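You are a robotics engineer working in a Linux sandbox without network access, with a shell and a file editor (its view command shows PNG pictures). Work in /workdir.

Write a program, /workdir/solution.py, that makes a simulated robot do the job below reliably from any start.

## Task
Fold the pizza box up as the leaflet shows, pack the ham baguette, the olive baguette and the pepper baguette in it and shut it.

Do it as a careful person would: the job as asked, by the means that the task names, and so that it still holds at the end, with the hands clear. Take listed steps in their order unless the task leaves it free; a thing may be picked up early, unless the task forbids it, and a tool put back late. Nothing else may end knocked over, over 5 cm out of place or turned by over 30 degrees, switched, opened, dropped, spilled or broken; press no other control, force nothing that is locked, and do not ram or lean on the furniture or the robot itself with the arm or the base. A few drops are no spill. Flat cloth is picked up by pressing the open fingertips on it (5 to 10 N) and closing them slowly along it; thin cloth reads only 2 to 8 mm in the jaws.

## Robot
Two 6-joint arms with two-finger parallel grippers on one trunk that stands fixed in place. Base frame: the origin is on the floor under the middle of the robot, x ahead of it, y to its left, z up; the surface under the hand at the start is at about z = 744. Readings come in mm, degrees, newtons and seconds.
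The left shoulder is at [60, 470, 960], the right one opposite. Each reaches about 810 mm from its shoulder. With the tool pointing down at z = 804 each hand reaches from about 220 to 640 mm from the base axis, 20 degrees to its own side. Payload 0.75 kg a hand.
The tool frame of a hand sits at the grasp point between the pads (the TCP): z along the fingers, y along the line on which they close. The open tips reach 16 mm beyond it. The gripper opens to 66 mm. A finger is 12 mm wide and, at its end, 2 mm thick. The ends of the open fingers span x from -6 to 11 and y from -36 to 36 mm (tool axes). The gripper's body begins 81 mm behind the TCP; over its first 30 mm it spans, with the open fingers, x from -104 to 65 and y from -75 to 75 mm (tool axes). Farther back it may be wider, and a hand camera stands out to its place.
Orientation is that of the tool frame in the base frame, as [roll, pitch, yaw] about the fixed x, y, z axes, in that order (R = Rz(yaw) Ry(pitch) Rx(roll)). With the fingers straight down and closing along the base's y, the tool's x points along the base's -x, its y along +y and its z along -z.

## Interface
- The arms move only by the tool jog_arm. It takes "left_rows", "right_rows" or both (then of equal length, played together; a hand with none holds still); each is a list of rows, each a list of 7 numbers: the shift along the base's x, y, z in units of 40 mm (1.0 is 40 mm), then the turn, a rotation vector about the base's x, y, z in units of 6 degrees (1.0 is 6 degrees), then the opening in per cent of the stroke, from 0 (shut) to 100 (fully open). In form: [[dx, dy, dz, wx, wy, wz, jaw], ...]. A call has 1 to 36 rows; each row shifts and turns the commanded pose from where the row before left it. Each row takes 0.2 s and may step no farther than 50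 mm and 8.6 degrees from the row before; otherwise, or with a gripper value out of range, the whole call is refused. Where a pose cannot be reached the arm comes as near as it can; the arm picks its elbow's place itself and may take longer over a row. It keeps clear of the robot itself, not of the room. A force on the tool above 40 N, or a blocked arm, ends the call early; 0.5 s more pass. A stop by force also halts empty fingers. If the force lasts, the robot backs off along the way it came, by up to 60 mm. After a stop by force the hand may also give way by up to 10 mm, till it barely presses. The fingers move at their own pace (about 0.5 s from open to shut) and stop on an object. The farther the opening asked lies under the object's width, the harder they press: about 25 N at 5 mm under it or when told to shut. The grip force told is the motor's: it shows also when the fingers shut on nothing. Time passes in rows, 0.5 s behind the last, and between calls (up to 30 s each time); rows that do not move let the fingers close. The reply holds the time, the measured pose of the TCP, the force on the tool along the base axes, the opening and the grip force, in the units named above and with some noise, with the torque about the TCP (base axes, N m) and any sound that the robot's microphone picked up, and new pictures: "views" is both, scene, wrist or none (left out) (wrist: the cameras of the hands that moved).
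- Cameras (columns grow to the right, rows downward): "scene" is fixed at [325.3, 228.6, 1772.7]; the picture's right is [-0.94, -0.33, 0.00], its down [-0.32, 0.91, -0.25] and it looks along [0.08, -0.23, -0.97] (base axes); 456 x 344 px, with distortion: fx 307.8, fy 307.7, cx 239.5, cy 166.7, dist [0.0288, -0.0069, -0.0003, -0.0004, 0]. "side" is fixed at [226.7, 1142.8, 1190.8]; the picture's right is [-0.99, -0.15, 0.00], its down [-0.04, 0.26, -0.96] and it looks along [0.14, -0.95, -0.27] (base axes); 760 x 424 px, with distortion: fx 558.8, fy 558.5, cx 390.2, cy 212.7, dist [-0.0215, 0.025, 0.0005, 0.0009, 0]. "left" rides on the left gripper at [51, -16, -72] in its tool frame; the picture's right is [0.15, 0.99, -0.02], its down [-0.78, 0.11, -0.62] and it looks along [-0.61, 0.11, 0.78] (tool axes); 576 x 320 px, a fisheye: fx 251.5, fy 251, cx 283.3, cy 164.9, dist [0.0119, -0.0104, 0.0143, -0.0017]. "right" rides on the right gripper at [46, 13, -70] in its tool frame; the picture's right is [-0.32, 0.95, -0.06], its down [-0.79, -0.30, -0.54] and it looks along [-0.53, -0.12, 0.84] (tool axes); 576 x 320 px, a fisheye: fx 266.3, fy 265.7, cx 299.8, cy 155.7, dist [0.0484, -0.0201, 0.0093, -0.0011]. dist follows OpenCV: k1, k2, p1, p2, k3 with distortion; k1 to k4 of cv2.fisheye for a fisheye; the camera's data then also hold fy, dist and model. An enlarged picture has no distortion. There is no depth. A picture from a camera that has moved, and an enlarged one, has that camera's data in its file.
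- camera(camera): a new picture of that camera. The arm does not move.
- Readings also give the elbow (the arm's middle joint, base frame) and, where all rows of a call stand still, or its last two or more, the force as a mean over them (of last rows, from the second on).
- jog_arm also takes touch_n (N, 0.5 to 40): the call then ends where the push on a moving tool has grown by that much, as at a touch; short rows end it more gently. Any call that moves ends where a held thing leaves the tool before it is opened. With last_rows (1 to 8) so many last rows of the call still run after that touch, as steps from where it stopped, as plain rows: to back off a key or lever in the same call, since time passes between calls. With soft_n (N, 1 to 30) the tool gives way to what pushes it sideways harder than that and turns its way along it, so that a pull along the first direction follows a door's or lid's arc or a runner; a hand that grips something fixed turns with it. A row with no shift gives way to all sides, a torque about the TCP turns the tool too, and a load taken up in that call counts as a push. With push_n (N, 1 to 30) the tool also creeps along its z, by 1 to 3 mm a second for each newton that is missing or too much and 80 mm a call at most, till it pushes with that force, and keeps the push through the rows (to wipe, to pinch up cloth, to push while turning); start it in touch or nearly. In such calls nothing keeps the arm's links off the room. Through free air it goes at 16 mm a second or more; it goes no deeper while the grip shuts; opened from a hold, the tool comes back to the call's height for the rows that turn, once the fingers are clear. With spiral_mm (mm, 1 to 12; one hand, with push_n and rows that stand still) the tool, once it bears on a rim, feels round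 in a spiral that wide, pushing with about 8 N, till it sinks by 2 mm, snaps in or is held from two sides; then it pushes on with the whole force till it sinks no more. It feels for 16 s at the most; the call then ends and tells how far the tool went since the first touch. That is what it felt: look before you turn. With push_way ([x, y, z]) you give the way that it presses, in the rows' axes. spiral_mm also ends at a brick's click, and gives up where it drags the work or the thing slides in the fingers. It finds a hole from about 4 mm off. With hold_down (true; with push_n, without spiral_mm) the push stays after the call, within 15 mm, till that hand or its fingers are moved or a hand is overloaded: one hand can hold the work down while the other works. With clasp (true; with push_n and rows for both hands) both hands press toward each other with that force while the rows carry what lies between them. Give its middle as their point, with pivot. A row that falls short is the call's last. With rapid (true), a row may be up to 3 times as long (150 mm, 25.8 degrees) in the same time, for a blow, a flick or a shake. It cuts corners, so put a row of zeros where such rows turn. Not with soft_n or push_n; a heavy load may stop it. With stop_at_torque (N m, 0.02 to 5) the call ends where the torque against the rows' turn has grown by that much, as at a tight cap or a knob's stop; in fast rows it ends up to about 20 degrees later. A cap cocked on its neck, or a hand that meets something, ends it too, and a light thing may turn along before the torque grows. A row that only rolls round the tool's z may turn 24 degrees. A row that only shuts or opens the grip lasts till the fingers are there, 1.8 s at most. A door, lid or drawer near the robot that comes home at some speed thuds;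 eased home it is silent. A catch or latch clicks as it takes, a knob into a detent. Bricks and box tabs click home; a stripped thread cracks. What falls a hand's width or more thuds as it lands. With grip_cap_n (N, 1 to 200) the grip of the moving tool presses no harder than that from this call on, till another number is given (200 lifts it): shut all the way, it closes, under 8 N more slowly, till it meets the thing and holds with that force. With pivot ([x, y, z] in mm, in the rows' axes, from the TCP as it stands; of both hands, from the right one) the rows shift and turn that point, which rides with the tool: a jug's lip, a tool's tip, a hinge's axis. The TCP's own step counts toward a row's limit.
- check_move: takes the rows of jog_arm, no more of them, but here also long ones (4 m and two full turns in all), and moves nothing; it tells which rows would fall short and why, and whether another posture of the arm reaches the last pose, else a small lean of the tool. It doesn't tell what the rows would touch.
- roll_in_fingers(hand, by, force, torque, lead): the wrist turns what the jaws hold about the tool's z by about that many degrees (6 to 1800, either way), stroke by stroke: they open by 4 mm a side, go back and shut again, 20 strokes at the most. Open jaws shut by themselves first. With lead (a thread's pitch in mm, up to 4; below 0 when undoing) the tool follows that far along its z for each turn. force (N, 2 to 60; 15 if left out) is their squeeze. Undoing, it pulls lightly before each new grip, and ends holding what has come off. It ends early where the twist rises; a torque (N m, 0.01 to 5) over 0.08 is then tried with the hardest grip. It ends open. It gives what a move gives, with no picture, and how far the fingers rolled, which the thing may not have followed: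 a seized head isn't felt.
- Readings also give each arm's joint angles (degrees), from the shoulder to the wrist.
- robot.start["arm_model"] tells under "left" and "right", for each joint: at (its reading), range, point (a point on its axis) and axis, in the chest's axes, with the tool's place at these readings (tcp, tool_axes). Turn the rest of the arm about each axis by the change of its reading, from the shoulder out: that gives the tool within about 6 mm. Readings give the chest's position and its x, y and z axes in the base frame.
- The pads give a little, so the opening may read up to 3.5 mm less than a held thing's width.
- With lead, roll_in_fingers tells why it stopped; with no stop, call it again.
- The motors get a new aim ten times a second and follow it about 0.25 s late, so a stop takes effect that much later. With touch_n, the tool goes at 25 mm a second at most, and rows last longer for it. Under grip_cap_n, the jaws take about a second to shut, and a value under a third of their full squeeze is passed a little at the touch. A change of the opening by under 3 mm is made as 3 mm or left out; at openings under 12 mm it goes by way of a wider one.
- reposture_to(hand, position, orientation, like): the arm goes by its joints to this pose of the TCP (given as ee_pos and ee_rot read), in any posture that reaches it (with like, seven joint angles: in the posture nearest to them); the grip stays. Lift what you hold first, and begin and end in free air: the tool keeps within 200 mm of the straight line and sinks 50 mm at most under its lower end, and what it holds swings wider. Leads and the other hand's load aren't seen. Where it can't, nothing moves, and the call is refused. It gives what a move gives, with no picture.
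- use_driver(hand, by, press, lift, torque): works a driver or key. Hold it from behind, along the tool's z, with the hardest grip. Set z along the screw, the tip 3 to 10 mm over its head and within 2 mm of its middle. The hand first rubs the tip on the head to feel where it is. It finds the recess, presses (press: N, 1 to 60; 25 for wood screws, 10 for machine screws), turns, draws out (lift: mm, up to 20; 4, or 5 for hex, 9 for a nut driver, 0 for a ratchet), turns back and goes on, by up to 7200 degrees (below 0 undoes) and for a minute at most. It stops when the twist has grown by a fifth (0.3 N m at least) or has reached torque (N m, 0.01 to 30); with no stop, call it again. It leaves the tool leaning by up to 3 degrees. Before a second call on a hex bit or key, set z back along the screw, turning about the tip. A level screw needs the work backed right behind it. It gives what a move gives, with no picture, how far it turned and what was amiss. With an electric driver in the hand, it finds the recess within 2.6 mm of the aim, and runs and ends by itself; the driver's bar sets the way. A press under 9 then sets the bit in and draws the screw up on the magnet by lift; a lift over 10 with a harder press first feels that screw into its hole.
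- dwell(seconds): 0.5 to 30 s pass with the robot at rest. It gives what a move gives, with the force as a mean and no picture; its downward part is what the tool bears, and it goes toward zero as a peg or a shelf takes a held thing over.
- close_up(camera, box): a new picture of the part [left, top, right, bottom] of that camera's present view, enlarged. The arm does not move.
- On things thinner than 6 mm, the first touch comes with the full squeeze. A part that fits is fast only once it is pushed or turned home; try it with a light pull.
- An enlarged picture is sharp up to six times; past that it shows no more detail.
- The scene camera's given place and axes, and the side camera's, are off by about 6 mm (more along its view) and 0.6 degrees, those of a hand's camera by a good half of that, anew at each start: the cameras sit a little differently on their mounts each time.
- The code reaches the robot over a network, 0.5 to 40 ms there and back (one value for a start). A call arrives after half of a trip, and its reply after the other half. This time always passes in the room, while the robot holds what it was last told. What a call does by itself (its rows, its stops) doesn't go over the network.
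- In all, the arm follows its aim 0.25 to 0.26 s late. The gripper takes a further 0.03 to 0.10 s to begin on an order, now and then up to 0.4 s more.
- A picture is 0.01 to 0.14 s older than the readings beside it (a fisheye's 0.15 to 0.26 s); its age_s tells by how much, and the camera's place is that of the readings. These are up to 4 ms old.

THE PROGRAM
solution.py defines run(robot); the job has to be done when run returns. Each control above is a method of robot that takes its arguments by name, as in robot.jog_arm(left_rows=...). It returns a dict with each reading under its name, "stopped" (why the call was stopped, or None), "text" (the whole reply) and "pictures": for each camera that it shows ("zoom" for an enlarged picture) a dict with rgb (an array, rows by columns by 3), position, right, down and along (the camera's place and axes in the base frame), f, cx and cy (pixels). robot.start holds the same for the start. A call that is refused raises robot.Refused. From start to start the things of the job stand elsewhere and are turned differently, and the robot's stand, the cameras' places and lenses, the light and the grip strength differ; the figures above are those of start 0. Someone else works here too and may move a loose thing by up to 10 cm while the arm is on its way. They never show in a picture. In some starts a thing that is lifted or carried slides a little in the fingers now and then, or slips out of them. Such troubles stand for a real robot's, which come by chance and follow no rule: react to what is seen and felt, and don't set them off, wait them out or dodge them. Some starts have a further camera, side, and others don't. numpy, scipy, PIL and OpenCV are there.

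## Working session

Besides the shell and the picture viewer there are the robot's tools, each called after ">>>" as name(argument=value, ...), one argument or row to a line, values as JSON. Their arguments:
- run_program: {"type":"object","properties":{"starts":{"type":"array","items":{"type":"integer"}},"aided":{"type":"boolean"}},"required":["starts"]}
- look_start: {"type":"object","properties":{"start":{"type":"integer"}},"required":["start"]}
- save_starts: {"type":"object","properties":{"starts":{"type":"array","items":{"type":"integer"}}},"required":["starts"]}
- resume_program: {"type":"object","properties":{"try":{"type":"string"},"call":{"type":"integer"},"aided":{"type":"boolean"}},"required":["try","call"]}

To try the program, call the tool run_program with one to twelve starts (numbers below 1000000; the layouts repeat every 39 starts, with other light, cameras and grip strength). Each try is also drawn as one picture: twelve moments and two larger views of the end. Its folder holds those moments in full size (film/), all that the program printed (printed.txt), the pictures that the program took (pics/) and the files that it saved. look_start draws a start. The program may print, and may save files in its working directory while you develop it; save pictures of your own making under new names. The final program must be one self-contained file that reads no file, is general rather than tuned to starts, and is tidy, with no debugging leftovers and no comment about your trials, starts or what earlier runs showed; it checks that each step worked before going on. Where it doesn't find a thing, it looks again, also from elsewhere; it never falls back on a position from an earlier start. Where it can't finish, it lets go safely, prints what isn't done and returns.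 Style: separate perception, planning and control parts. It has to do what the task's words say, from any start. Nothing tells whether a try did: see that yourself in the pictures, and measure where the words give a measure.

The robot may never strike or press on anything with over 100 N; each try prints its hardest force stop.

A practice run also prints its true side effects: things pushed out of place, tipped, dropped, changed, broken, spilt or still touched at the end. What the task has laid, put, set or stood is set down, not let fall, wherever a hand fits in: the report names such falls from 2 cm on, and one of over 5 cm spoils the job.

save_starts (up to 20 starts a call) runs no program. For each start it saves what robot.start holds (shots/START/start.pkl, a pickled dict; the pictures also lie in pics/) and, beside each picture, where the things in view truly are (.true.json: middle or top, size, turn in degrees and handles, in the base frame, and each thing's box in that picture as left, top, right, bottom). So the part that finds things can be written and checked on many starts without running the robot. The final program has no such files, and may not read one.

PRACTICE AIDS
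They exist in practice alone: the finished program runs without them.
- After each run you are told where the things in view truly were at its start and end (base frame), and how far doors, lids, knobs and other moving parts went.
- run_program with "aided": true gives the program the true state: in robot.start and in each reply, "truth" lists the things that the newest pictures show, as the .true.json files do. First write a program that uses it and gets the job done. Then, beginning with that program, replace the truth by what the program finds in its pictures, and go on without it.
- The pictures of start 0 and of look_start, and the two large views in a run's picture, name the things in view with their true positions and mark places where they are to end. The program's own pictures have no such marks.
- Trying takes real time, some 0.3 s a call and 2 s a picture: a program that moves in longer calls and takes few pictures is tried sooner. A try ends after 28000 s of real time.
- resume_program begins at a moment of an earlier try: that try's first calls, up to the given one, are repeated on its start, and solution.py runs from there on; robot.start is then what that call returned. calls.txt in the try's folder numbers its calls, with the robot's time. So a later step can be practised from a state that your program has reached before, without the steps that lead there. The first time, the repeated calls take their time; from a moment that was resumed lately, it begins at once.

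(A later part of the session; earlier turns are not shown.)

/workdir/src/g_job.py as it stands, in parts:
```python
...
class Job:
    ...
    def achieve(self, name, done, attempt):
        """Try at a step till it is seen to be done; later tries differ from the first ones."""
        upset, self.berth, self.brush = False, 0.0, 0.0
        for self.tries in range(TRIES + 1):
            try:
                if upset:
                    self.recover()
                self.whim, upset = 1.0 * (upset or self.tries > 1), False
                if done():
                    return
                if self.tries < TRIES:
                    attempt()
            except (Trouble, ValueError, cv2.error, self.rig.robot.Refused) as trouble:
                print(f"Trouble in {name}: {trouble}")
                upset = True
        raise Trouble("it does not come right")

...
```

>>> run_program(
  starts=[108,109,134,117,118,119,121,122,123,125,129,130],
  aided=true,
)

```text
start 108: the program ran to its end; ended at 1137 s after 682 calls; force stops 3, the hardest at 40 N; side effects: none; picture: runs/064_start108/film.png
truly, at the start (base frame, mm): pizza box middle [440.0, -186.0, 746.0], turned 153.0 degrees; ham baguette middle [551.0, 200.0, 758.0], turned 104.0 degrees; pizza box inside top [439.0, -188.0, 748.0], turned 153.0 degrees; olive baguette middle [403.0, 149.0, 758.0], turned 120.0 degrees; pepper baguette middle [478.0, 185.0, 758.0], turned -76.0 degrees; baking tray middle [482.0, 182.0, 750.0], turned 109.0 degrees; pizza box right side middle [336.0, -135.0, 746.0], turned to 0.0 degrees (shut 90.0, open 0.0); pizza box right front ear middle [391.0, -25.0, 746.0], turned to -0.0 degrees (shut 90.0, open 0.0); pizza box right back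 ear middle [283.0, -242.0, 746.0], turned to 0.0 degrees (shut 90.0, open 0.0); pizza box front wall middle [494.0, -78.0, 746.0], turned to -0.0 degrees (shut 90.0, open 0.0); pizza box back wall middle [386.0, -294.0, 746.0], turned to -0.0 degrees (shut 90.0, open 0.0); pizza box wall top middle [506.0, -54.0, 746.0], turned to -0.0 degrees (shut 90.0, open 0.0); pizza box inner wall middle [518.0, -30.0, 746.0], turned to 0.0 degrees (shut 90.0, open 0.0); pizza box left side middle [543.0, -238.0, 746.0], turned to 0.0 degrees (shut 90.0, open 0.0); pizza box right lid wing middle [238.0, -353.0, 746.0], turned to 0.0 degrees (shut 90.0, open 0.0); pizza box left front ear middle [598.0, -128.0, 746.0], turned to -0.0 degrees (shut 90.0, open 0.0)
truly, at the end (base frame, mm): pizza box middle [317.0, -51.0, 746.0], turned 173.0 degrees; ham baguette middle [328.0, 3.0, 757.0], turned 171.0 degrees; pizza box inside top [317.0, -53.0, 748.0], turned 173.0 degrees; olive baguette middle [320.0, -49.0, 757.0], turned 172.0 degrees; pepper baguette middle [310.0, -117.0, 757.0], turned -9.0 degrees; pizza box left back ear middle [369.0, -152.0, 771.0], turned to 89.5 degrees (shut 90.0, open 0.0); baking tray middle [483.0, 181.0, 750.0], turned 109.0 degrees; pizza box back wall middle [305.0, -148.0, 770.0], turned to 89.1 degrees (shut 90.0, open 0.0); leaflet middle [738.0, -284.0, 877.0], turned -106.0 degrees; pizza box right back ear middle [241.0, -133.0, 771.0], turned to 95.2 degrees (shut 90.0, open 0.0); pizza box left lid wing middle [402.0, -65.0, 774.0], turned to 91.3 degrees (shut 90.0, open 0.0); pizza box left side middle [408.0, -63.0, 770.0], turned to 89.2 degrees (shut 90.0, open 0.0); pizza box lid middle [316.0, -57.0, 793.0], turned to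 91.6 degrees (shut 90.0, open 0.0); pizza box wall top middle [329.0, 41.0, 795.0], turned to 80.7 degrees (shut 90.0, open 0.0); pizza box front wall middle [329.0, 45.0, 770.0], turned to 89.5 degrees (shut 90.0, open 0.0); pizza box left front ear middle [391.0, 33.0, 771.0], turned to 89.6 degrees (shut 90.0, open 0.0)
truly, parts that move: pizza box right side turns from 90 (shut) to 0 (open) degrees: 0 at the start, 0 to 146.8 on the way, 89.3 at the end; pizza box right front ear turns from 90 (shut) to 0 (open) degrees: -0 at the start, -30.5 to 133.8 on the way, 89.6 at the end; pizza box right back ear turns from 90 (shut) to 0 (open) degrees: 0 at the start, -30.5 to 165.5 on the way, 95.2 at the end; pizza box front wall turns from 90 (shut) to 0 (open) degrees: -0 at the start, -0 to 90.8 on the way, 89.5 at the end; pizza box back wall turns from 90 (shut) to 0 (open) degrees: -0 at the start, -0.7 to 90.6 on the way, 89.1 at the end; pizza box wall top turns from 90 (shut) to 0 (open) degrees: -0 at the start, -0 to 98.2 on the way, 80.7 at the end; pizza box inner wall turns from 90 (shut) to 0 (open) degrees: 0 at the start, 0 to 108.8 on the way, 98.3 at the end; pizza box left side turns from 90 (shut) to 0 (open) degrees: 0 at the start, 0 to 150.8 on the way, 89.2 at the end

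start 109: the program ran to its end; ended at 757 s after 445 calls; force stops 0; side effects: none; picture: runs/064_start109/film.png
truly, at the start (base frame, mm): pizza box middle [327.0, -212.0, 749.0], turned 171.0 degrees; ham baguette middle [447.0, 264.0, 761.0], turned 122.0 degrees; pizza box inside top [326.0, -214.0, 750.0], turned 171.0 degrees; olive baguette middle [387.0, 106.0, 761.0], turned 154.0 degrees; pepper baguette middle [405.0, 164.0, 761.0], turned 146.0 degrees; pizza box front wall middle [346.0, -93.0, 749.0], turned to -0.0 degrees (shut 90.0, open 0.0); pizza box wall top middle [350.0, -66.0, 749.0], turned to -0.0 degrees (shut 90.0, open 0.0); pizza box inner wall middle [355.0, -39.0, 749.0], turned to 0.0 degrees (shut 90.0, open 0.0); baking tray middle [404.0, 184.0, 753.0], turned -19.0 degrees; pizza box right front ear middle [232.0, -73.0, 749.0], turned to -0.0 degrees (shut 90.0, open 0.0); pizza box left front ear middle [460.0, -110.0, 749.0], turned to -0.0 degrees (shut 90.0, open 0.0); pizza box right side middle [212.0, -194.0, 749.0], turned to 0.0 degrees (shut 90.0, open 0.0); pizza box left side middle [441.0, -231.0, 749.0], turned to 0.0 degrees (shut 90.0, open 0.0); pizza box back wall middle [307.0, -331.0, 749.0], turned to -0.0 degrees (shut 90.0, open 0.0); pizza box right back ear middle [193.0, -312.0, 749.0], turned to 0.0 degrees (shut 90.0, open 0.0); pizza box left back ear middle [421.0, -349.0, 749.0], turned to 0.0 degrees (shut 90.0, open 0.0)
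truly, at the end (base frame, mm): pizza box middle [368.0, -122.0, 749.0], turned 177.0 degrees; ham baguette middle [447.0, 264.0, 761.0], turned 122.0 degrees; pizza box inside top [368.0, -124.0, 750.0], turned 177.0 degrees; olive baguette middle [387.0, 106.0, 761.0], turned 154.0 degrees; pepper baguette middle [405.0, 164.0, 761.0], turned 146.0 degrees; pizza box lid flap middle [352.0, -424.0, 891.0], turned to 0.0 degrees (shut 90.0, open 0.0); pizza box left lid wing middle [451.0, -330.0, 845.0], turned to 71.0 degrees (shut 90.0, open 0.0); pizza box lid middle [357.0, -333.0, 829.0], turned to -1.5 degrees (shut 90.0, open 0.0); pizza box right lid wing middle [251.0, -330.0, 830.0], turned to 0.2 degrees (shut 90.0, open 0.0); leaflet middle [606.0, -373.0, 880.0], turned -90.0 degrees; pizza box left back ear middle [428.0, -221.0, 773.0], turned to 83.8 degrees (shut 90.0, open 0.0); pizza box back wall middle [362.0, -238.0, 763.0], turned to 35.9 degrees (shut 90.0, open 0.0); pizza box right back ear middle [298.0, -214.0, 773.0], turned to 84.0 degrees (shut 90.0, open 0.0); baking tray middle [404.0, 184.0, 753.0], turned -19.0 degrees; pizza box left side middle [460.0, -127.0, 773.0], turned to 88.7 degrees (shut 90.0, open 0.0); pizza box right side middle [276.0, -117.0, 773.0], turned to 88.8 degrees (shut 90.0, open 0.0)
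truly, parts that move: pizza box front wall turns from 90 (shut) to 0 (open) degrees: -0 at the start, -0 to 91.3 on the way, 89.5 at the end; pizza box wall top turns from 90 (shut) to 0 (open) degrees: -0 at the start, -0 to 98 on the way, 81.5 at the end; pizza box inner wall turns from 90 (shut) to 0 (open) degrees: 0 at the start, 0 to 110.2 on the way, 97.6 at the end; pizza box right front ear turns from 90 (shut) to 0 (open) degrees: -0 at the start, -37.2 to 143.1 on the way, 89.6 at the end; pizza box left front ear turns from 90 (shut) to 0 (open) degrees: -0 at the start, -72.1 to 137.9 on the way, 89.8 at the end; pizza box right side turns from 90 (shut) to 0 (open) degrees: 0 at the start, 0 to 148.9 on the way, 88.8 at the end; pizza box left side turns from 90 (shut) to 0 (open) degrees: 0 at the start, 0 to 158.9 on the way, 88.7 at the end; pizza box back wall turns from 90 (shut) to 0 (open) degrees: -0 at the start, -1.1 to 89.1 on the way, 35.9 at the end

start 134: the program ran to its end; ended at 1119 s after 644 calls; force stops 0; side effects: none; picture: runs/064_start134/film.png
truly, at the start (base frame, mm): pizza box middle [300.0, -99.0, 747.0], turned 173.0 degrees; ham baguette middle [395.0, 303.0, 760.0], turned 19.0 degrees; pizza box inside top [299.0, -101.0, 749.0], turned 173.0 degrees; olive baguette middle [455.0, 191.0, 760.0], turned 31.0 degrees; pepper baguette middle [427.0, 250.0, 760.0], turned 8.0 degrees; baking tray middle [427.0, 250.0, 751.0], turned 30.0 degrees; pizza box left side middle [414.0, -114.0, 747.0], turned to 0.0 degrees (shut 90.0, open 0.0); pizza box front wall middle [314.0, 20.0, 747.0], turned to -0.0 degrees (shut 90.0, open 0.0); pizza box left front ear middle [429.0, 8.0, 747.0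], turned to -0.0 degrees (shut 90.0, open 0.0); pizza box wall top middle [318.0, 48.0, 747.0], turned to -0.0 degrees (shut 90.0, open 0.0); pizza box back wall middle [285.0, -219.0, 747.0], turned to -0.0 degrees (shut 90.0, open 0.0); pizza box inner wall middle [321.0, 74.0, 747.0], turned to 0.0 degrees (shut 90.0, open 0.0); pizza box left back ear middle [399.0, -233.0, 747.0], turned to 0.0 degrees (shut 90.0, open 0.0); pizza box right side middle [185.0, -85.0, 747.0], turned to 0.0 degrees (shut 90.0, open 0.0); pizza box right front ear middle [200.0, 36.0, 747.0], turned to -0.0 degrees (shut 90.0, open 0.0); leaflet middle [622.0, -175.0, 879.0], turned -107.0 degrees
truly, at the end (base frame, mm): pizza box middle [317.0, -7.0, 747.0], turned -173.0 degrees; ham baguette middle [309.0, 47.0, 759.0], turned 7.0 degrees; pizza box inside top [317.0, -8.0, 749.0], turned -173.0 degrees; olive baguette middle [314.0, -8.0, 759.0], turned 7.0 degrees; pepper baguette middle [325.0, -69.0, 759.0], turned 8.0 degrees; baking tray middle [427.0, 250.0, 751.0], turned 30.0 degrees; leaflet middle [622.0, -175.0, 879.0], turned -107.0 degrees; pizza box left back ear middle [392.0, -92.0, 772.0], turned to 89.4 degrees (shut 90.0, open 0.0); pizza box back wall middle [328.0, -104.0, 772.0], turned to 87.5 degrees (shut 90.0, open 0.0); pizza box left front ear middle [368.0, 94.0, 772.0], turned to 89.6 degrees (shut 90.0, open 0.0); pizza box wall top middle [305.0, 86.0, 796.0], turned to 80.9 degrees (shut 90.0, open 0.0); pizza box front wall middle [305.0, 89.0, 772.0], turned to 89.5 degrees (shut 90.0, open 0.0); pizza box inner wall middle [306.0, 82.0, 773.0], turned to 98.2 degrees (shut 90.0, open 0.0); pizza box lid flap middle [306.0, 78.0, 772.0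], turned to 86.0 degrees (shut 90.0, open 0.0)
truly, parts that move: pizza box left side turns from 90 (shut) to 0 (open) degrees: 0 at the start, 0 to 158 on the way, 89.4 at the end; pizza box front wall turns from 90 (shut) to 0 (open) degrees: -0 at the start, -0 to 91.3 on the way, 89.5 at the end; pizza box left front ear turns from 90 (shut) to 0 (open) degrees: -0 at the start, -68.3 to 142.9 on the way, 89.6 at the end; pizza box wall top turns from 90 (shut) to 0 (open) degrees: -0 at the start, -0 to 97.9 on the way, 80.9 at the end; pizza box back wall turns from 90 (shut) to 0 (open) degrees: -0 at the start, -0.7 to 90.5 on the way, 87.5 at the end; pizza box inner wall turns from 90 (shut) to 0 (open) degrees: 0 at the start, 0 to 109.4 on the way, 98.2 at the end; pizza box left back ear turns from 90 (shut) to 0 (open) degrees: 0 at the start, -68.3 to 147.5 on the way, 89.4 at the end; pizza box right side turns from 90 (shut) to 0 (open) degrees: 0 at the start, 0 to 147.8 on the way, 89.4 at the end

start 117: the program ran to its end; ended at 940 s after 523 calls; force stops 0; side effects: none; picture: runs/064_start117/film.png
truly, at the start (base frame, mm): pizza box middle [388.0, -92.0, 746.0], turned -173.0 degrees; ham baguette middle [591.0, 191.0, 759.0], turned -98.0 degrees; pizza box inside top [389.0, -93.0, 747.0], turned -173.0 degrees; olive baguette middle [431.0, 252.0, 759.0], turned -100.0 degrees; pepper baguette middle [506.0, 221.0, 759.0], turned -84.0 degrees; pizza box right front ear middle [258.0, 15.0, 746.0], turned to -0.0 degrees (shut 90.0, open 0.0); pizza box right side middle [274.0, -107.0, 746.0], turned to 0.0 degrees (shut 90.0, open 0.0); baking tray middle [518.0, 233.0, 750.0], turned 67.0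 degrees; pizza box front wall middle [373.0, 28.0, 746.0], turned to -0.0 degrees (shut 90.0, open 0.0); pizza box inner wall middle [366.0, 82.0, 746.0], turned to 0.0 degrees (shut 90.0, open 0.0); pizza box wall top middle [369.0, 55.0, 746.0], turned to -0.0 degrees (shut 90.0, open 0.0); pizza box right back ear middle [289.0, -226.0, 746.0], turned to 0.0 degrees (shut 90.0, open 0.0); pizza box left front ear middle [487.0, 45.0, 746.0], turned to -0.0 degrees (shut 90.0, open 0.0); pizza box back wall middle [404.0, -211.0, 746.0], turned to -0.0 degrees (shut 90.0, open 0.0); pizza box left side middle [503.0, -77.0, 746.0], turned to 0.0 degrees (shut 90.0, open 0.0); pizza box left back ear middle [518.0, -196.0, 746.0], turned to 0.0 degrees (shut 90.0, open 0.0)
truly, at the end (base frame, mm): pizza box middle [329.0, -32.0, 746.0], turned -173.0 degrees; ham baguette middle [323.0, 22.0, 758.0], turned -174.0 degrees; pizza box inside top [329.0, -34.0, 747.0], turned -173.0 degrees; olive baguette middle [326.0, -27.0, 758.0], turned 180.0 degrees; pepper baguette middle [331.0, -93.0, 758.0], turned -174.0 degrees; baking tray middle [525.0, 232.0, 750.0], turned 67.0 degrees; pizza box back wall middle [340.0, -129.0, 770.0], turned to 87.4 degrees (shut 90.0, open 0.0); pizza box left back ear middle [404.0, -117.0, 770.0], turned to 89.4 degrees (shut 90.0, open 0.0); pizza box right back ear middle [275.0, -132.0, 770.0], turned to 89.6 degrees (shut 90.0, open 0.0); leaflet middle [732.0, -248.0, 877.0], turned -107.0 degrees; pizza box left front ear middle [381.0, 68.0, 770.0], turned to 89.6 degrees (shut 90.0, open 0.0); pizza box wall top middle [318.0, 61.0, 795.0], turned to 81.2 degrees (shut 90.0, open 0.0); pizza box front wall middle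 [318.0, 64.0, 770.0], turned to 89.5 degrees (shut 90.0, open 0.0); pizza box inner wall middle [319.0, 57.0, 771.0], turned to 97.8 degrees (shut 90.0, open 0.0); pizza box lid middle [330.0, -39.0, 793.0], turned to 93.3 degrees (shut 90.0, open 0.0); pizza box lid flap middle [319.0, 53.0, 772.0], turned to 86.4 degrees (shut 90.0, open 0.0)
truly, parts that move: pizza box right front ear turns from 90 (shut) to 0 (open) degrees: -0 at the start, -60 to 139 on the way, 89.6 at the end; pizza box right side turns from 90 (shut) to 0 (open) degrees: 0 at the start, 0 to 155.4 on the way, 89.3 at the end; pizza box front wall turns from 90 (shut) to 0 (open) degrees: -0 at the start, -0 to 90.8 on the way, 89.5 at the end; pizza box inner wall turns from 90 (shut) to 0 (open) degrees: 0 at the start, 0 to 109.5 on the way, 97.8 at the end; pizza box wall top turns from 90 (shut) to 0 (open) degrees: -0 at the start, -0 to 98.5 on the way, 81.2 at the end; pizza box right back ear turns from 90 (shut) to 0 (open) degrees: 0 at the start, -59.9 to 144.2 on the way, 89.6 at the end; pizza box left front ear turns from 90 (shut) to 0 (open) degrees: -0 at the start, -31.6 to 141.5 on the way, 89.6 at the end; pizza box back wall turns from 90 (shut) to 0 (open) degrees: -0 at the start, -0.9 to 90.5 on the way, 87.4 at the end

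start 118: the program ran to its end; ended at 963 s after 559 calls; force stops 0; side effects: none; picture: runs/064_start118/film.png
truly, at the start (base frame, mm): pizza box middle [316.0, -106.0, 736.0], turned 173.0 degrees; ham baguette middle [402.0, 273.0, 748.0], turned 20.0 degrees; pizza box inside top [316.0, -108.0, 737.0], turned 173.0 degrees; olive baguette middle [368.0, 328.0, 748.0], turned -162.0 degrees; pepper baguette middle [380.0, 410.0, 748.0], turned -164.0 degrees; baking tray middle [382.0, 333.0, 739.0], turned -168.0 degrees; pizza box front wall middle [331.0, 14.0, 736.0], turned to -0.0 degrees (shut 90.0, open 0.0); pizza box wall top middle [335.0, 41.0, 736.0], turned to -0.0 degrees (shut 90.0, open 0.0); pizza box right front ear middle [217.0, 30.0, 736.0], turned to -0.0 degrees (shut 90.0, open 0.0); pizza box inner wall middle [338.0, 67.0, 736.0], turned to 0.0 degrees (shut 90.0, open 0.0); pizza box right side middle [201.0, -92.0, 736.0], turned to 0.0 degrees (shut 90.0, open 0.0); pizza box left front ear middle [446.0, 1.0, 736.0], turned to -0.0 degrees (shut 90.0, open 0.0); pizza box left side middle [431.0, -121.0, 736.0], turned to 0.0 degrees (shut 90.0, open 0.0); pizza box back wall middle [301.0, -226.0, 736.0], turned to -0.0 degrees (shut 90.0, open 0.0); pizza box right back ear middle [186.0, -211.0, 736.0], turned to 0.0 degrees (shut 90.0, open 0.0); pizza box left back ear middle [416.0, -240.0, 736.0], turned to 0.0 degrees (shut 90.0, open 0.0)
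truly, at the end (base frame, mm): pizza box middle [374.0, 3.0, 736.0], turned 178.0 degrees; ham baguette middle [375.0, 58.0, 747.0], turned -2.0 degrees; pizza box inside top [374.0, 2.0, 737.0], turned 178.0 degrees; olive baguette middle [368.0, 0.0, 747.0], turned 177.0 degrees; pepper baguette middle [366.0, -62.0, 747.0], turned 178.0 degrees; baking tray middle [382.0, 333.0, 739.0], turned -168.0 degrees; pizza box wall top middle [377.0, 97.0, 784.0], turned to 81.3 degrees (shut 90.0, open 0.0); pizza box front wall middle [377.0, 100.0, 760.0], turned to 89.5 degrees (shut 90.0, open 0.0); pizza box left front ear middle [439.0, 95.0, 760.0], turned to 89.6 degrees (shut 90.0, open 0.0); pizza box inner wall middle [377.0, 93.0, 761.0], turned to 97.7 degrees (shut 90.0, open 0.0); pizza box lid flap middle [377.0, 90.0, 762.0], turned to 89.2 degrees (shut 90.0, open 0.0); pizza box back wall middle [371.0, -93.0, 760.0], turned to 89.5 degrees (shut 90.0, open 0.0); pizza box left back ear middle [436.0, -92.0, 760.0], turned to 89.5 degrees (shut 90.0, open 0.0); pizza box right front ear middle [314.0, 99.0, 760.0], turned to 89.6 degrees (shut 90.0, open 0.0)
truly, parts that move: pizza box front wall turns from 90 (shut) to 0 (open) degrees: -0 at the start, -0 to 91.3 on the way, 89.5 at the end; pizza box wall top turns from 90 (shut) to 0 (open) degrees: -0 at the start, -0 to 97.9 on the way, 81.3 at the end; pizza box right front ear turns from 90 (shut) to 0 (open) degrees: -0 at the start, -30.3 to 139.1 on the way, 89.6 at the end; pizza box inner wall turns from 90 (shut) to 0 (open) degrees: 0 at the start, 0 to 109.8 on the way, 97.7 at the end; pizza box right side turns from 90 (shut) to 0 (open) degrees: 0 at the start, 0 to 147.3 on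 the way, 89.2 at the end; pizza box left front ear turns from 90 (shut) to 0 (open) degrees: -0 at the start, -73.4 to 141.7 on the way, 89.6 at the end; pizza box left side turns from 90 (shut) to 0 (open) degrees: 0 at the start, 0 to 159.3 on the way, 89.2 at the end; pizza box back wall turns from 90 (shut) to 0 (open) degrees: -0 at the start, -0.3 to 90.5 on the way, 89.5 at the end

start 119: the program ran to its end; ended at 1089 s after 615 calls; force stops 1, the hardest at 40 N; side effects: none; picture: runs/064_start119/film.png
truly, at the start (base frame, mm): pizza box middle [328.0, -239.0, 738.0], turned -167.0 degrees; ham baguette middle [331.0, 166.0, 751.0], turned -102.0 degrees; pizza box inside top [329.0, -240.0, 740.0], turned -167.0 degrees; olive baguette middle [502.0, 186.0, 751.0], turned 55.0 degrees; pepper baguette middle [403.0, 175.0, 751.0], turned -90.0 degrees; pizza box left side middle [441.0, -213.0, 738.0], turned to 0.0 degrees (shut 90.0, open 0.0); pizza box left front ear middle [414.0, -94.0, 738.0], turned to -0.0 degrees (shut 90.0, open 0.0); pizza box front wall middle [302.0, -121.0, 738.0], turned to -0.0 degrees (shut 90.0, open 0.0); pizza box wall top middle [296.0, -94.0, 738.0], turned to -0.0 degrees (shut 90.0, open 0.0); pizza box inner wall middle [290.0, -68.0, 738.0], turned to 0.0 degrees (shut 90.0, open 0.0); pizza box left back ear middle [467.0, -331.0, 738.0], turned to 0.0 degrees (shut 90.0, open 0.0); pizza box back wall middle [355.0, -357.0, 738.0], turned to -0.0 degrees (shut 90.0, open 0.0); baking tray middle [416.0, 171.0, 742.0], turned 85.0 degrees; pizza box right side middle [215.0, -264.0, 738.0], turned to 0.0 degrees (shut 90.0, open 0.0); pizza box right front ear middle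 [188.0, -145.0, 738.0], turned to -0.0 degrees (shut 90.0, open 0.0); pizza box right back ear middle [242.0, -381.0, 738.0], turned to 0.0 degrees (shut 90.0, open 0.0)
truly, at the end (base frame, mm): pizza box middle [305.0, -36.0, 738.0], turned -180.0 degrees; ham baguette middle [300.0, 18.0, 751.0], turned -179.0 degrees; pizza box inside top [305.0, -37.0, 740.0], turned -180.0 degrees; olive baguette middle [304.0, -36.0, 751.0], turned 1.0 degrees; pepper baguette middle [301.0, -100.0, 751.0], turned -179.0 degrees; leaflet middle [707.0, -283.0, 870.0], turned -89.0 degrees; baking tray middle [416.0, 171.0, 742.0], turned 85.0 degrees; pizza box left back ear middle [370.0, -129.0, 762.0], turned to 89.4 degrees (shut 90.0, open 0.0); pizza box back wall middle [305.0, -133.0, 763.0], turned to 87.8 degrees (shut 90.0, open 0.0); pizza box right back ear middle [240.0, -128.0, 763.0], turned to 92.4 degrees (shut 90.0, open 0.0); pizza box wall top middle [304.0, 58.0, 787.0], turned to 81.1 degrees (shut 90.0, open 0.0); pizza box left front ear middle [367.0, 58.0, 763.0], turned to 89.6 degrees (shut 90.0, open 0.0); pizza box left lid wing middle [392.0, -39.0, 765.0], turned to 90.8 degrees (shut 90.0, open 0.0); pizza box lid middle [305.0, -42.0, 784.0], turned to 93.7 degrees (shut 90.0, open 0.0); pizza box front wall middle [304.0, 61.0, 763.0], turned to 89.5 degrees (shut 90.0, open 0.0); pizza box left side middle [396.0, -35.0, 763.0], turned to 89.8 degrees (shut 90.0, open 0.0)
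truly, parts that move: pizza box left side turns from 90 (shut) to 0 (open) degrees: 0 at the start, 0 to 157.9 on the way, 89.8 at the end; pizza box left front ear turns from 90 (shut) to 0 (open) degrees: -0 at the start, -68.7 to 141 on the way, 89.6 at the end; pizza box front wall turns from 90 (shut) to 0 (open) degrees: -0 at the start, -0 to 90.6 on the way, 89.5 at the end; pizza box wall top turns from 90 (shut) to 0 (open) degrees: -0 at the start, -0 to 98.1 on the way, 81.1 at the end; pizza box inner wall turns from 90 (shut) to 0 (open) degrees: 0 at the start, 0 to 110.1 on the way, 97.9 at the end; pizza box left back ear turns from 90 (shut) to 0 (open) degrees: 0 at the start, -68.6 to 149.2 on the way, 89.4 at the end; pizza box back wall turns from 90 (shut) to 0 (open) degrees: -0 at the start, -0.6 to 90.5 on the way, 87.8 at the end; pizza box right side turns from 90 (shut) to 0 (open) degrees: 0 at the start, 0 to 151.5 on the way, 89.5 at the end

start 121: the program ran to its end; ended at 1044 s after 588 calls; force stops 0; side effects: none; picture: runs/064_start121/film.png
truly, at the start (base frame, mm): pizza box middle [298.0, -197.0, 744.0], turned 168.0 degrees; ham baguette middle [547.0, -14.0, 756.0], turned 32.0 degrees; pizza box inside top [297.0, -199.0, 745.0], turned 168.0 degrees; olive baguette middle [473.0, 127.0, 756.0], turned -156.0 degrees; pepper baguette middle [509.0, 58.0, 756.0], turned -173.0 degrees; pizza box left back ear middle [386.0, -339.0, 744.0], turned to 0.0 degrees (shut 90.0, open 0.0); pizza box left side middle [411.0, -221.0, 744.0], turned to 0.0 degrees (shut 90.0, open 0.0); leaflet middle [602.0, -463.0, 875.0], turned -108.0 degrees; pizza box left lid wing middle [352.0, -454.0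, 744.0], turned to 0.0 degrees (shut 90.0, open 0.0); pizza box inner wall middle [334.0, -26.0, 744.0], turned to 0.0 degrees (shut 90.0, open 0.0); pizza box back wall middle [273.0, -315.0, 744.0], turned to -0.0 degrees (shut 90.0, open 0.0); pizza box wall top middle [328.0, -52.0, 744.0], turned to -0.0 degrees (shut 90.0, open 0.0); pizza box front wall middle [323.0, -79.0, 744.0], turned to -0.0 degrees (shut 90.0, open 0.0); pizza box lid middle [249.0, -429.0, 744.0], turned to 0.0 degrees (shut 90.0, open 0.0); baking tray middle [509.0, 58.0, 747.0], turned -159.0 degrees; pizza box left front ear middle [436.0, -101.0, 744.0], turned to -0.0 degrees (shut 90.0, open 0.0)
truly, at the end (base frame, mm): pizza box middle [318.0, -29.0, 744.0], turned 177.0 degrees; ham baguette middle [318.0, 28.0, 755.0], turned 177.0 degrees; pizza box inside top [318.0, -31.0, 745.0], turned 177.0 degrees; olive baguette middle [327.0, -31.0, 755.0], turned 173.0 degrees; pepper baguette middle [321.0, -92.0, 755.0], turned 178.0 degrees; leaflet middle [602.0, -463.0, 875.0], turned -108.0 degrees; pizza box left back ear middle [378.0, -126.0, 768.0], turned to 89.6 degrees (shut 90.0, open 0.0); pizza box back wall middle [313.0, -126.0, 768.0], turned to 89.8 degrees (shut 90.0, open 0.0); pizza box wall top middle [323.0, 64.0, 792.0], turned to 80.6 degrees (shut 90.0, open 0.0); pizza box left front ear middle [386.0, 61.0, 768.0], turned to 89.6 degrees (shut 90.0, open 0.0); pizza box front wall middle [324.0, 67.0, 768.0], turned to 89.5 degrees (shut 90.0, open 0.0); pizza box inner wall middle [323.0, 60.0, 769.0], turned to 98.4 degrees (shut 90.0, open 0.0); pizza box lid flap middle [323.0, 57.0, 768.0], turned to 88.8 degrees (shut 90.0, open 0.0); pizza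 box lid middle [318.0, -34.0, 790.0], turned to 91.5 degrees (shut 90.0, open 0.0); pizza box left lid wing middle [404.0, -36.0, 771.0], turned to 94.3 degrees (shut 90.0, open 0.0); pizza box right front ear middle [261.0, 67.0, 768.0], turned to 89.6 degrees (shut 90.0, open 0.0)
truly, parts that move: pizza box left back ear turns from 90 (shut) to 0 (open) degrees: 0 at the start, -27.9 to 142.1 on the way, 89.6 at the end; pizza box left side turns from 90 (shut) to 0 (open) degrees: 0 at the start, 0 to 146.3 on the way, 89.6 at the end; pizza box left lid wing turns from 90 (shut) to 0 (open) degrees: 0 at the start, 0 to 164.5 on the way, 94.3 at the end; pizza box inner wall turns from 90 (shut) to 0 (open) degrees: 0 at the start, 0 to 110.5 on the way, 98.4 at the end; pizza box back wall turns from 90 (shut) to 0 (open) degrees: -0 at the start, -0.6 to 90.5 on the way, 89.8 at the end; pizza box wall top turns from 90 (shut) to 0 (open) degrees: -0 at the start, -0 to 97.7 on the way, 80.6 at the end; pizza box front wall turns from 90 (shut) to 0 (open) degrees: -0 at the start, -0 to 91.3 on the way, 89.5 at the end; pizza box lid turns from 90 (shut) to 0 (open) degrees: 0 at the start, -1.1 to 91.5 on the way, 91.5 at the end

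start 122: the program ran to its end; ended at 410 s after 296 calls; force stops 3, the hardest at 40 N; side effects: none; picture: runs/064_start122/film.png
truly, at the start (base frame, mm): pizza box middle [447.0, -172.0, 747.0], turned -170.0 degrees; ham baguette middle [390.0, 225.0, 760.0], turned -121.0 degrees; pizza box inside top [447.0, -174.0, 748.0], turned -170.0 degrees; olive baguette middle [353.0, 300.0, 760.0], turned -146.0 degrees; pepper baguette middle [445.0, 162.0, 760.0], turned 53.0 degrees; pizza box right side middle [333.0, -192.0, 747.0], turned to 0.0 degrees (shut 90.0, open 0.0); pizza box right front ear middle [312.0, -71.0, 747.0], turned to -0.0 degrees (shut 90.0, open 0.0); pizza box front wall middle [426.0, -53.0, 747.0], turned to -0.0 degrees (shut 90.0, open 0.0); pizza box wall top middle [421.0, -26.0, 747.0], turned to -0.0 degrees (shut 90.0, open 0.0); pizza box right back ear middle [354.0, -310.0, 747.0], turned to 0.0 degrees (shut 90.0, open 0.0); pizza box back wall middle [468.0, -291.0, 747.0], turned to -0.0 degrees (shut 90.0, open 0.0); pizza box inner wall middle [417.0, 0.0, 747.0], turned to 0.0 degrees (shut 90.0, open 0.0); pizza box left side middle [561.0, -152.0, 747.0], turned to 0.0 degrees (shut 90.0, open 0.0); baking tray middle [399.0, 220.0, 751.0], turned -148.0 degrees; pizza box left front ear middle [540.0, -31.0, 747.0], turned to -0.0 degrees (shut 90.0, open 0.0); pizza box left back ear middle [581.0, -270.0, 747.0], turned to 0.0 degrees (shut 90.0, open 0.0)
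truly, at the end (base frame, mm): pizza box middle [468.0, -136.0, 747.0], turned 154.0 degrees; ham baguette middle [390.0, 225.0, 760.0], turned -121.0 degrees; pizza box inside top [467.0, -137.0, 748.0], turned 154.0 degrees; olive baguette middle [353.0, 300.0, 760.0], turned -146.0 degrees; pepper baguette middle [445.0, 162.0, 760.0], turned 53.0 degrees; pizza box left lid wing middle [459.0, -398.0, 747.0], turned to 0.1 degrees (shut 90.0, open 0.0); pizza box lid middle [365.0, -349.0, 747.0], turned to 0.0 degrees (shut 90.0, open 0.0); pizza box left back ear middle [512.0, -289.0, 768.0], turned to -18.0 degrees (shut 90.0, open 0.0); pizza box lid flap middle [317.0, -448.0, 747.0], turned to 0.0 degrees (shut 90.0, open 0.0); pizza box back wall middle [416.0, -245.0, 747.0], turned to -0.0 degrees (shut 90.0, open 0.0); pizza box right lid wing middle [269.0, -305.0, 747.0], turned to 0.2 degrees (shut 90.0, open 0.0); baking tray middle [399.0, 220.0, 751.0], turned -148.0 degrees; pizza box right back ear middle [312.0, -194.0, 747.0], turned to 0.2 degrees (shut 90.0, open 0.0); pizza box left side middle [556.0, -179.0, 770.0], turned to 74.8 degrees (shut 90.0, open 0.0); pizza box right side middle [364.0, -85.0, 747.0], turned to 0.2 degrees (shut 90.0, open 0.0)
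truly, parts that move: pizza box right side turns from 90 (shut) to 0 (open) degrees: 0 at the start, 0 to 0.2 on the way, 0.2 at the end; pizza box right front ear turns from 90 (shut) to 0 (open) degrees: -0 at the start, -0 to 0.2 on the way, 0.2 at the end; pizza box front wall turns from 90 (shut) to 0 (open) degrees: -0 at the start, -0 to 0.3 on the way, 0.1 at the end; pizza box wall top turns from 90 (shut) to 0 (open) degrees: -0 at the start, -0 to -0 on the way, 0 at the end; pizza box right back ear turns from 90 (shut) to 0 (open) degrees: 0 at the start, 0 to 0.2 on the way, 0.2 at the end; pizza box back wall turns from 90 (shut) to 0 (open) degrees: -0 at the start, -0.5 to 0.1 on the way, -0 at the end; pizza box inner wall turns from 90 (shut) to 0 (open) degrees: 0 at the start, 0 to 0 on the way, 0 at the end; pizza box left side turns from 90 (shut) to 0 (open) degrees: 0 at the start, 0 to 159.7 on the way, 74.8 at the end

start 123: the program ran to its end; ended at 1091 s after 627 calls; force stops 2, the hardest at 40 N; side effects: none; picture: runs/064_start123/film.png
truly, at the start (base frame, mm): pizza box middle [344.0, -141.0, 734.0], turned 115.0 degrees; ham baguette middle [538.0, 272.0, 746.0], turned -157.0 degrees; pizza box inside top [343.0, -141.0, 735.0], turned 115.0 degrees; olive baguette middle [598.0, 202.0, 746.0], turned 46.0 degrees; pepper baguette middle [463.0, 323.0, 746.0], turned -145.0 degrees; pizza box right side middle [295.0, -36.0, 734.0], turned to 0.0 degrees (shut 90.0, open 0.0); pizza box front wall middle [454.0, -89.0, 734.0], turned to -0.0 degrees (shut 90.0, open 0.0); pizza box right front ear middle [406.0, 16.0, 734.0], turned to -0.0 degrees (shut 90.0, open 0.0); pizza box back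 wall middle [235.0, -192.0, 734.0], turned to -0.0 degrees (shut 90.0, open 0.0); pizza box wall top middle [478.0, -78.0, 734.0], turned to -0.0 degrees (shut 90.0, open 0.0); pizza box left side middle [393.0, -245.0, 734.0], turned to 0.0 degrees (shut 90.0, open 0.0); pizza box right back ear middle [186.0, -87.0, 734.0], turned to 0.0 degrees (shut 90.0, open 0.0); baking tray middle [534.0, 260.0, 738.0], turned 41.0 degrees; pizza box inner wall middle [503.0, -67.0, 734.0], turned to 0.0 degrees (shut 90.0, open 0.0); pizza box left front ear middle [504.0, -193.0, 734.0], turned to -0.0 degrees (shut 90.0, open 0.0); pizza box left back ear middle [284.0, -296.0, 734.0], turned to 0.0 degrees (shut 90.0, open 0.0)
truly, at the end (base frame, mm): pizza box middle [366.0, 59.0, 734.0], turned 176.0 degrees; ham baguette middle [371.0, 112.0, 745.0], turned 174.0 degrees; pizza box inside top [366.0, 57.0, 735.0], turned 176.0 degrees; olive baguette middle [367.0, 55.0, 745.0], turned -3.0 degrees; pepper baguette middle [361.0, -5.0, 745.0], turned 178.0 degrees; baking tray middle [538.0, 258.0, 738.0], turned 41.0 degrees; pizza box wall top middle [372.0, 152.0, 783.0], turned to 80.1 degrees (shut 90.0, open 0.0); pizza box front wall middle [372.0, 155.0, 758.0], turned to 89.5 degrees (shut 90.0, open 0.0); leaflet middle [677.0, -247.0, 865.0], turned -124.0 degrees; pizza box left front ear middle [434.0, 148.0, 758.0], turned to 89.6 degrees (shut 90.0, open 0.0); pizza box inner wall middle [372.0, 148.0, 760.0], turned to 98.9 degrees (shut 90.0, open 0.0); pizza box lid flap middle [371.0, 145.0, 757.0], turned to 88.2 degrees (shut 90.0, open 0.0); pizza box right front ear middle [309.0, 156.0, 758.0], turned to 89.6 degrees (shut 90.0, open 0.0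); pizza box lid middle [366.0, 54.0, 779.0], turned to 92.0 degrees (shut 90.0, open 0.0); pizza box left lid wing middle [451.0, 51.0, 760.0], turned to 93.6 degrees (shut 90.0, open 0.0); pizza box left side middle [457.0, 53.0, 758.0], turned to 89.3 degrees (shut 90.0, open 0.0)
truly, parts that move: pizza box right side turns from 90 (shut) to 0 (open) degrees: 0 at the start, 0 to 146.7 on the way, 89.3 at the end; pizza box front wall turns from 90 (shut) to 0 (open) degrees: -0 at the start, -0 to 91 on the way, 89.5 at the end; pizza box right front ear turns from 90 (shut) to 0 (open) degrees: -0 at the start, -24.7 to 133.3 on the way, 89.6 at the end; pizza box back wall turns from 90 (shut) to 0 (open) degrees: -0 at the start, -1 to 90.5 on the way, 89.7 at the end; pizza box wall top turns from 90 (shut) to 0 (open) degrees: -0 at the start, -0 to 98.3 on the way, 80.1 at the end; pizza box left side turns from 90 (shut) to 0 (open) degrees: 0 at the start, 0 to 142 on the way, 89.3 at the end; pizza box right back ear turns from 90 (shut) to 0 (open) degrees: 0 at the start, -25.1 to 141.3 on the way, 89.6 at the end; pizza box inner wall turns from 90 (shut) to 0 (open) degrees: 0 at the start, 0 to 109.1 on the way, 98.9 at the end

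start 125: the program ran to its end; ended at 990 s after 568 calls; force stops 0; side effects: none; picture: runs/064_start125/film.png
truly, at the start (base frame, mm): pizza box middle [413.0, -226.0, 732.0], turned 179.0 degrees; ham baguette middle [494.0, 108.0, 744.0], turned -140.0 degrees; pizza box inside top [413.0, -227.0, 734.0], turned 179.0 degrees; olive baguette middle [472.0, 183.0, 744.0], turned -137.0 degrees; pepper baguette middle [430.0, 235.0, 744.0], turned 41.0 degrees; pizza box front wall middle [414.0, -105.0, 732.0], turned to -0.0 degrees (shut 90.0, open 0.0); pizza box wall top middle [415.0, -77.0, 732.0], turned to -0.0 degrees (shut 90.0, open 0.0); pizza box inner wall middle [415.0, -51.0, 732.0], turned to 0.0 degrees (shut 90.0, open 0.0); pizza box right front ear middle [299.0, -102.0, 732.0], turned to -0.0 degrees (shut 90.0, open 0.0); baking tray middle [468.0, 172.0, 736.0], turned -157.0 degrees; pizza box left front ear middle [530.0, -104.0, 732.0], turned to -0.0 degrees (shut 90.0, open 0.0); pizza box right side middle [297.0, -224.0, 732.0], turned to 0.0 degrees (shut 90.0, open 0.0); pizza box left side middle [529.0, -227.0, 732.0], turned to 0.0 degrees (shut 90.0, open 0.0); pizza box back wall middle [412.0, -346.0, 732.0], turned to -0.0 degrees (shut 90.0, open 0.0); pizza box right back ear middle [296.0, -345.0, 732.0], turned to 0.0 degrees (shut 90.0, open 0.0); pizza box left back ear middle [527.0, -347.0, 732.0], turned to 0.0 degrees (shut 90.0, open 0.0)
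truly, at the end (base frame, mm): pizza box middle [332.0, -44.0, 732.0], turned -171.0 degrees; ham baguette middle [327.0, 13.0, 743.0], turned -171.0 degrees; pizza box inside top [332.0, -45.0, 734.0], turned -171.0 degrees; olive baguette middle [331.0, -41.0, 743.0], turned -172.0 degrees; pepper baguette middle [339.0, -108.0, 743.0], turned 8.0 degrees; baking tray middle [468.0, 172.0, 736.0], turned -157.0 degrees; leaflet middle [721.0, -332.0, 863.0], turned -104.0 degrees; pizza box back wall middle [347.0, -140.0, 756.0], turned to 87.8 degrees (shut 90.0, open 0.0); pizza box left back ear middle [410.0, -126.0, 756.0], turned to 89.4 degrees (shut 90.0, open 0.0); pizza box right back ear middle [282.0, -146.0, 757.0], turned to 89.4 degrees (shut 90.0, open 0.0); pizza box left front ear middle [379.0, 58.0, 756.0], turned to 89.6 degrees (shut 90.0, open 0.0); pizza box wall top middle [317.0, 49.0, 781.0], turned to 80.6 degrees (shut 90.0, open 0.0); pizza box lid middle [333.0, -51.0, 778.0], turned to 93.8 degrees (shut 90.0, open 0.0); pizza box front wall middle [317.0, 52.0, 756.0], turned to 89.5 degrees (shut 90.0, open 0.0)
truly, parts that move: pizza box front wall turns from 90 (shut) to 0 (open) degrees: -0 at the start, -0 to 91.3 on the way, 89.5 at the end; pizza box wall top turns from 90 (shut) to 0 (open) degrees: -0 at the start, -0 to 97.8 on the way, 80.6 at the end; pizza box inner wall turns from 90 (shut) to 0 (open) degrees: 0 at the start, 0 to 108.5 on the way, 98.4 at the end; pizza box right front ear turns from 90 (shut) to 0 (open) degrees: -0 at the start, -22.2 to 137.3 on the way, 89.6 at the end; pizza box left front ear turns from 90 (shut) to 0 (open) degrees: -0 at the start, -72.8 to 134.2 on the way, 89.6 at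 the end; pizza box right side turns from 90 (shut) to 0 (open) degrees: 0 at the start, 0 to 144.1 on the way, 89.4 at the end; pizza box left side turns from 90 (shut) to 0 (open) degrees: 0 at the start, 0 to 159.1 on the way, 89.8 at the end; pizza box back wall turns from 90 (shut) to 0 (open) degrees: -0 at the start, -1.3 to 90.5 on the way, 87.8 at the end

start 129: the program ran to its end; ended at 1015 s after 581 calls; force stops 0; side effects: none; picture: runs/064_start129/film.png
truly, at the start (base frame, mm): pizza box middle [404.0, -52.0, 733.0], turned -177.0 degrees; ham baguette middle [377.0, 336.0, 745.0], turned 61.0 degrees; pizza box inside top [404.0, -53.0, 734.0], turned -177.0 degrees; olive baguette middle [536.0, 302.0, 745.0], turned -81.0 degrees; pepper baguette middle [449.0, 300.0, 745.0], turned -126.0 degrees; baking tray middle [466.0, 314.0, 737.0], turned 85.0 degrees; pizza box right side middle [289.0, -58.0, 733.0], turned to 0.0 degrees (shut 90.0, open 0.0); pizza box right front ear middle [281.0, 64.0, 733.0], turned to -0.0 degrees (shut 90.0, open 0.0); pizza box inner wall middle [394.0, 123.0, 733.0], turned to 0.0 degrees (shut 90.0, open 0.0); pizza box front wall middle [397.0, 69.0, 733.0], turned to -0.0 degrees (shut 90.0, open 0.0); pizza box right back ear middle [296.0, -178.0, 733.0], turned to 0.0 degrees (shut 90.0, open 0.0); pizza box wall top middle [395.0, 96.0, 733.0], turned to -0.0 degrees (shut 90.0, open 0.0); pizza box back wall middle [411.0, -172.0, 733.0], turned to -0.0 degrees (shut 90.0, open 0.0); pizza box left side middle [519.0, -45.0, 733.0], turned to 0.0 degrees (shut 90.0, open 0.0); pizza box left front ear middle [512.0, 78.0, 733.0], turned to -0.0 degrees (shut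 90.0, open 0.0); pizza box right lid wing middle [313.0, -297.0, 733.0], turned to 0.0 degrees (shut 90.0, open 0.0)
truly, at the end (base frame, mm): pizza box middle [348.0, -16.0, 733.0], turned 168.0 degrees; ham baguette middle [364.0, 36.0, 743.0], turned -13.0 degrees; pizza box inside top [347.0, -17.0, 734.0], turned 168.0 degrees; olive baguette middle [344.0, -19.0, 743.0], turned -13.0 degrees; pepper baguette middle [330.0, -76.0, 743.0], turned 168.0 degrees; baking tray middle [467.0, 314.0, 737.0], turned 85.0 degrees; pizza box left back ear middle [392.0, -120.0, 757.0], turned to 89.5 degrees (shut 90.0, open 0.0); pizza box back wall middle [328.0, -110.0, 757.0], turned to 89.4 degrees (shut 90.0, open 0.0); pizza box wall top middle [367.0, 76.0, 781.0], turned to 80.4 degrees (shut 90.0, open 0.0); pizza box front wall middle [368.0, 79.0, 757.0], turned to 89.5 degrees (shut 90.0, open 0.0); pizza box right front ear middle [306.0, 89.0, 757.0], turned to 89.6 degrees (shut 90.0, open 0.0); pizza box inner wall middle [366.0, 72.0, 758.0], turned to 98.6 degrees (shut 90.0, open 0.0); pizza box lid flap middle [365.0, 69.0, 761.0], turned to 89.4 degrees (shut 90.0, open 0.0); pizza box left front ear middle [428.0, 63.0, 757.0], turned to 89.6 degrees (shut 90.0, open 0.0); pizza box right back ear middle [265.0, -94.0, 757.0], turned to 89.5 degrees (shut 90.0, open 0.0)
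truly, parts that move: pizza box right side turns from 90 (shut) to 0 (open) degrees: 0 at the start, 0 to 147.1 on the way, 89.1 at the end; pizza box right front ear turns from 90 (shut) to 0 (open) degrees: -0 at the start, -28.8 to 137.1 on the way, 89.6 at the end; pizza box inner wall turns from 90 (shut) to 0 (open) degrees: 0 at the start, 0 to 109.2 on the way, 98.6 at the end; pizza box front wall turns from 90 (shut) to 0 (open) degrees: -0 at the start, -0 to 90.6 on the way, 89.5 at the end; pizza box right back ear turns from 90 (shut) to 0 (open) degrees: 0 at the start, -28.8 to 142.6 on the way, 89.5 at the end; pizza box wall top turns from 90 (shut) to 0 (open) degrees: -0 at the start, -0 to 98.4 on the way, 80.4 at the end; pizza box back wall turns from 90 (shut) to 0 (open) degrees: -0 at the start, -0.4 to 90.5 on the way, 89.4 at the end; pizza box left side turns from 90 (shut) to 0 (open) degrees: 0 at the start, 0 to 158.5 on the way, 89.1 at the end

start 130: the program ran to its end; ended at 1135 s after 633 calls; force stops 0; side effects: none; picture: runs/064_start130/film.png
truly, at the start (base frame, mm): pizza box middle [309.0, -226.0, 738.0], turned 163.0 degrees; ham baguette middle [443.0, 90.0, 750.0], turned -146.0 degrees; pizza box inside top [309.0, -228.0, 740.0], turned 163.0 degrees; olive baguette middle [356.0, 125.0, 750.0], turned -99.0 degrees; pepper baguette middle [518.0, 42.0, 750.0], turned -139.0 degrees; pizza box left side middle [420.0, -259.0, 738.0], turned to 0.0 degrees (shut 90.0, open 0.0); pizza box front wall middle [344.0, -110.0, 738.0], turned to -0.0 degrees (shut 90.0, open 0.0); baking tray middle [450.0, 94.0, 742.0], turned -117.0 degrees; pizza box left front ear middle [455.0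, -142.0, 738.0], turned to -0.0 degrees (shut 90.0, open 0.0); pizza box wall top middle [352.0, -84.0, 738.0], turned to -0.0 degrees (shut 90.0, open 0.0); pizza box inner wall middle [360.0, -58.0, 738.0], turned to 0.0 degrees (shut 90.0, open 0.0); pizza box back wall middle [275.0, -342.0, 738.0], turned to -0.0 degrees (shut 90.0, open 0.0); pizza box right side middle [199.0, -193.0, 738.0], turned to 0.0 degrees (shut 90.0, open 0.0); pizza box left back ear middle [386.0, -374.0, 738.0], turned to 0.0 degrees (shut 90.0, open 0.0); pizza box right front ear middle [234.0, -76.0, 738.0], turned to -0.0 degrees (shut 90.0, open 0.0); pizza box right back ear middle [164.0, -308.0, 738.0], turned to 0.0 degrees (shut 90.0, open 0.0)
truly, at the end (base frame, mm): pizza box middle [379.0, -105.0, 738.0], turned 160.0 degrees; ham baguette middle [395.0, -47.0, 749.0], turned -24.0 degrees; pizza box inside top [378.0, -106.0, 740.0], turned 160.0 degrees; olive baguette middle [382.0, -103.0, 749.0], turned 158.0 degrees; pepper baguette middle [367.0, -161.0, 749.0], turned 159.0 degrees; pizza box lid flap middle [278.0, -379.0, 884.0], turned to 52.4 degrees (shut 90.0, open 0.0); pizza box left lid wing middle [388.0, -327.0, 832.0], turned to 95.2 degrees (shut 90.0, open 0.0); pizza box lid middle [305.0, -305.0, 815.0], turned to -1.2 degrees (shut 90.0, open 0.0); pizza box right lid wing middle [227.0, -268.0, 832.0], turned to 92.4 degrees (shut 90.0, open 0.0); pizza box left back ear middle [407.0, -216.0, 763.0], turned to 85.6 degrees (shut 90.0, open 0.0); leaflet middle [660.0, -289.0, 869.0], turned -90.0 degrees; pizza box back wall middle [338.0, -214.0, 752.0], turned to 33.9 degrees (shut 90.0, open 0.0); pizza box right back ear middle [285.0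, -171.0, 763.0], turned to 86.5 degrees (shut 90.0, open 0.0); pizza box left side middle [465.0, -136.0, 762.0], turned to 89.2 degrees (shut 90.0, open 0.0); baking tray middle [452.0, 97.0, 742.0], turned -116.0 degrees; pizza box right side middle [292.0, -73.0, 762.0], turned to 88.8 degrees (shut 90.0, open 0.0)
truly, parts that move: pizza box left side turns from 90 (shut) to 0 (open) degrees: 0 at the start, 0 to 148.4 on the way, 89.2 at the end; pizza box front wall turns from 90 (shut) to 0 (open) degrees: -0 at the start, -0 to 90.8 on the way, 89.5 at the end; pizza box left front ear turns from 90 (shut) to 0 (open) degrees: -0 at the start, -34.5 to 127.2 on the way, 89.6 at the end; pizza box wall top turns from 90 (shut) to 0 (open) degrees: -0 at the start, -0 to 98 on the way, 80.8 at the end; pizza box inner wall turns from 90 (shut) to 0 (open) degrees: 0 at the start, 0 to 109.3 on the way, 98.2 at the end; pizza box back wall turns from 90 (shut) to 0 (open) degrees: -0 at the start, -0.3 to 89.3 on the way, 33.9 at the end; pizza box right side turns from 90 (shut) to 0 (open) degrees: 0 at the start, 0 to 145.7 on the way, 88.8 at the end; pizza box left back ear turns from 90 (shut) to 0 (open) degrees: 0 at the start, -34.5 to 147.3 on the way, 85.6 at the end
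```

```bash
cd /workdir && for d in runs/064_*; do echo "$d: $(grep -h '^Trouble\|^Not done' $d/out.txt | sed 's/Trouble in //; s/stopped in //; s/: the force on the tool passed its limit at/ F/; s/Not done: \([^,]*\).*(/ND \1 (/' | uniq -c | tr -s ' ' | tr '\n' ';' | cut -c1-700)"; done
```

```text
runs/064_start108:  1 raising the sides: row 15 (left hand) F 40 N (the readings are from after the stop); the commanded pose is now the measured one; 1 raising the sides: row 25 (left hand) F 40 N (the readings are from after the stop); the commanded pose is now the measured one; 1 raising the sides: row 1 (left hand) F 40 N (the readings are from after the stop); the commanded pose is now the measured one; 1 turning the front ears in: the box is not as it was;
runs/064_start109:  7 turning the wings in: a pose is out of reach; 1 ND turning the wings in (it does not come right).;
runs/064_start117: 
runs/064_start118: 
runs/064_start119:  1 raising the sides: row 4 (left hand) F 40 N (the readings are from after the stop); the commanded pose is now the measured one;
runs/064_start121: 
runs/064_start122:  3 raising the sides: row 5 (right hand) F 40 N (the readings are from after the stop); the commanded pose is now the measured one; 1 raising the sides: the finger has missed the edge; 9 turning the front ears in: the box, the leaflet and the three baguettes are not all in sight; 1 ND turning the front ears in (it does not come right).;
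runs/064_start123:  1 raising the sides: row 5 (right hand) F 40 N (the readings are from after the stop); the commanded pose is now the measured one; 1 raising the sides: row 8 (left hand) F 40 N (the readings are from after the stop); the commanded pose is now the measured one;
runs/064_start125: 
runs/064_start129:  1 packing the pepper baguette: row 7 (left hand): the held thing left the tool; the commanded pose is now the measured one; 1 packing the pepper baguette: it is not where it was;
runs/064_start130:  1 packing the olive baguette: it is not where it was; 7 packing the pepper baguette: it is not where it was; 1 ND packing the pepper baguette (it does not come right).;
runs/064_start134: 
```

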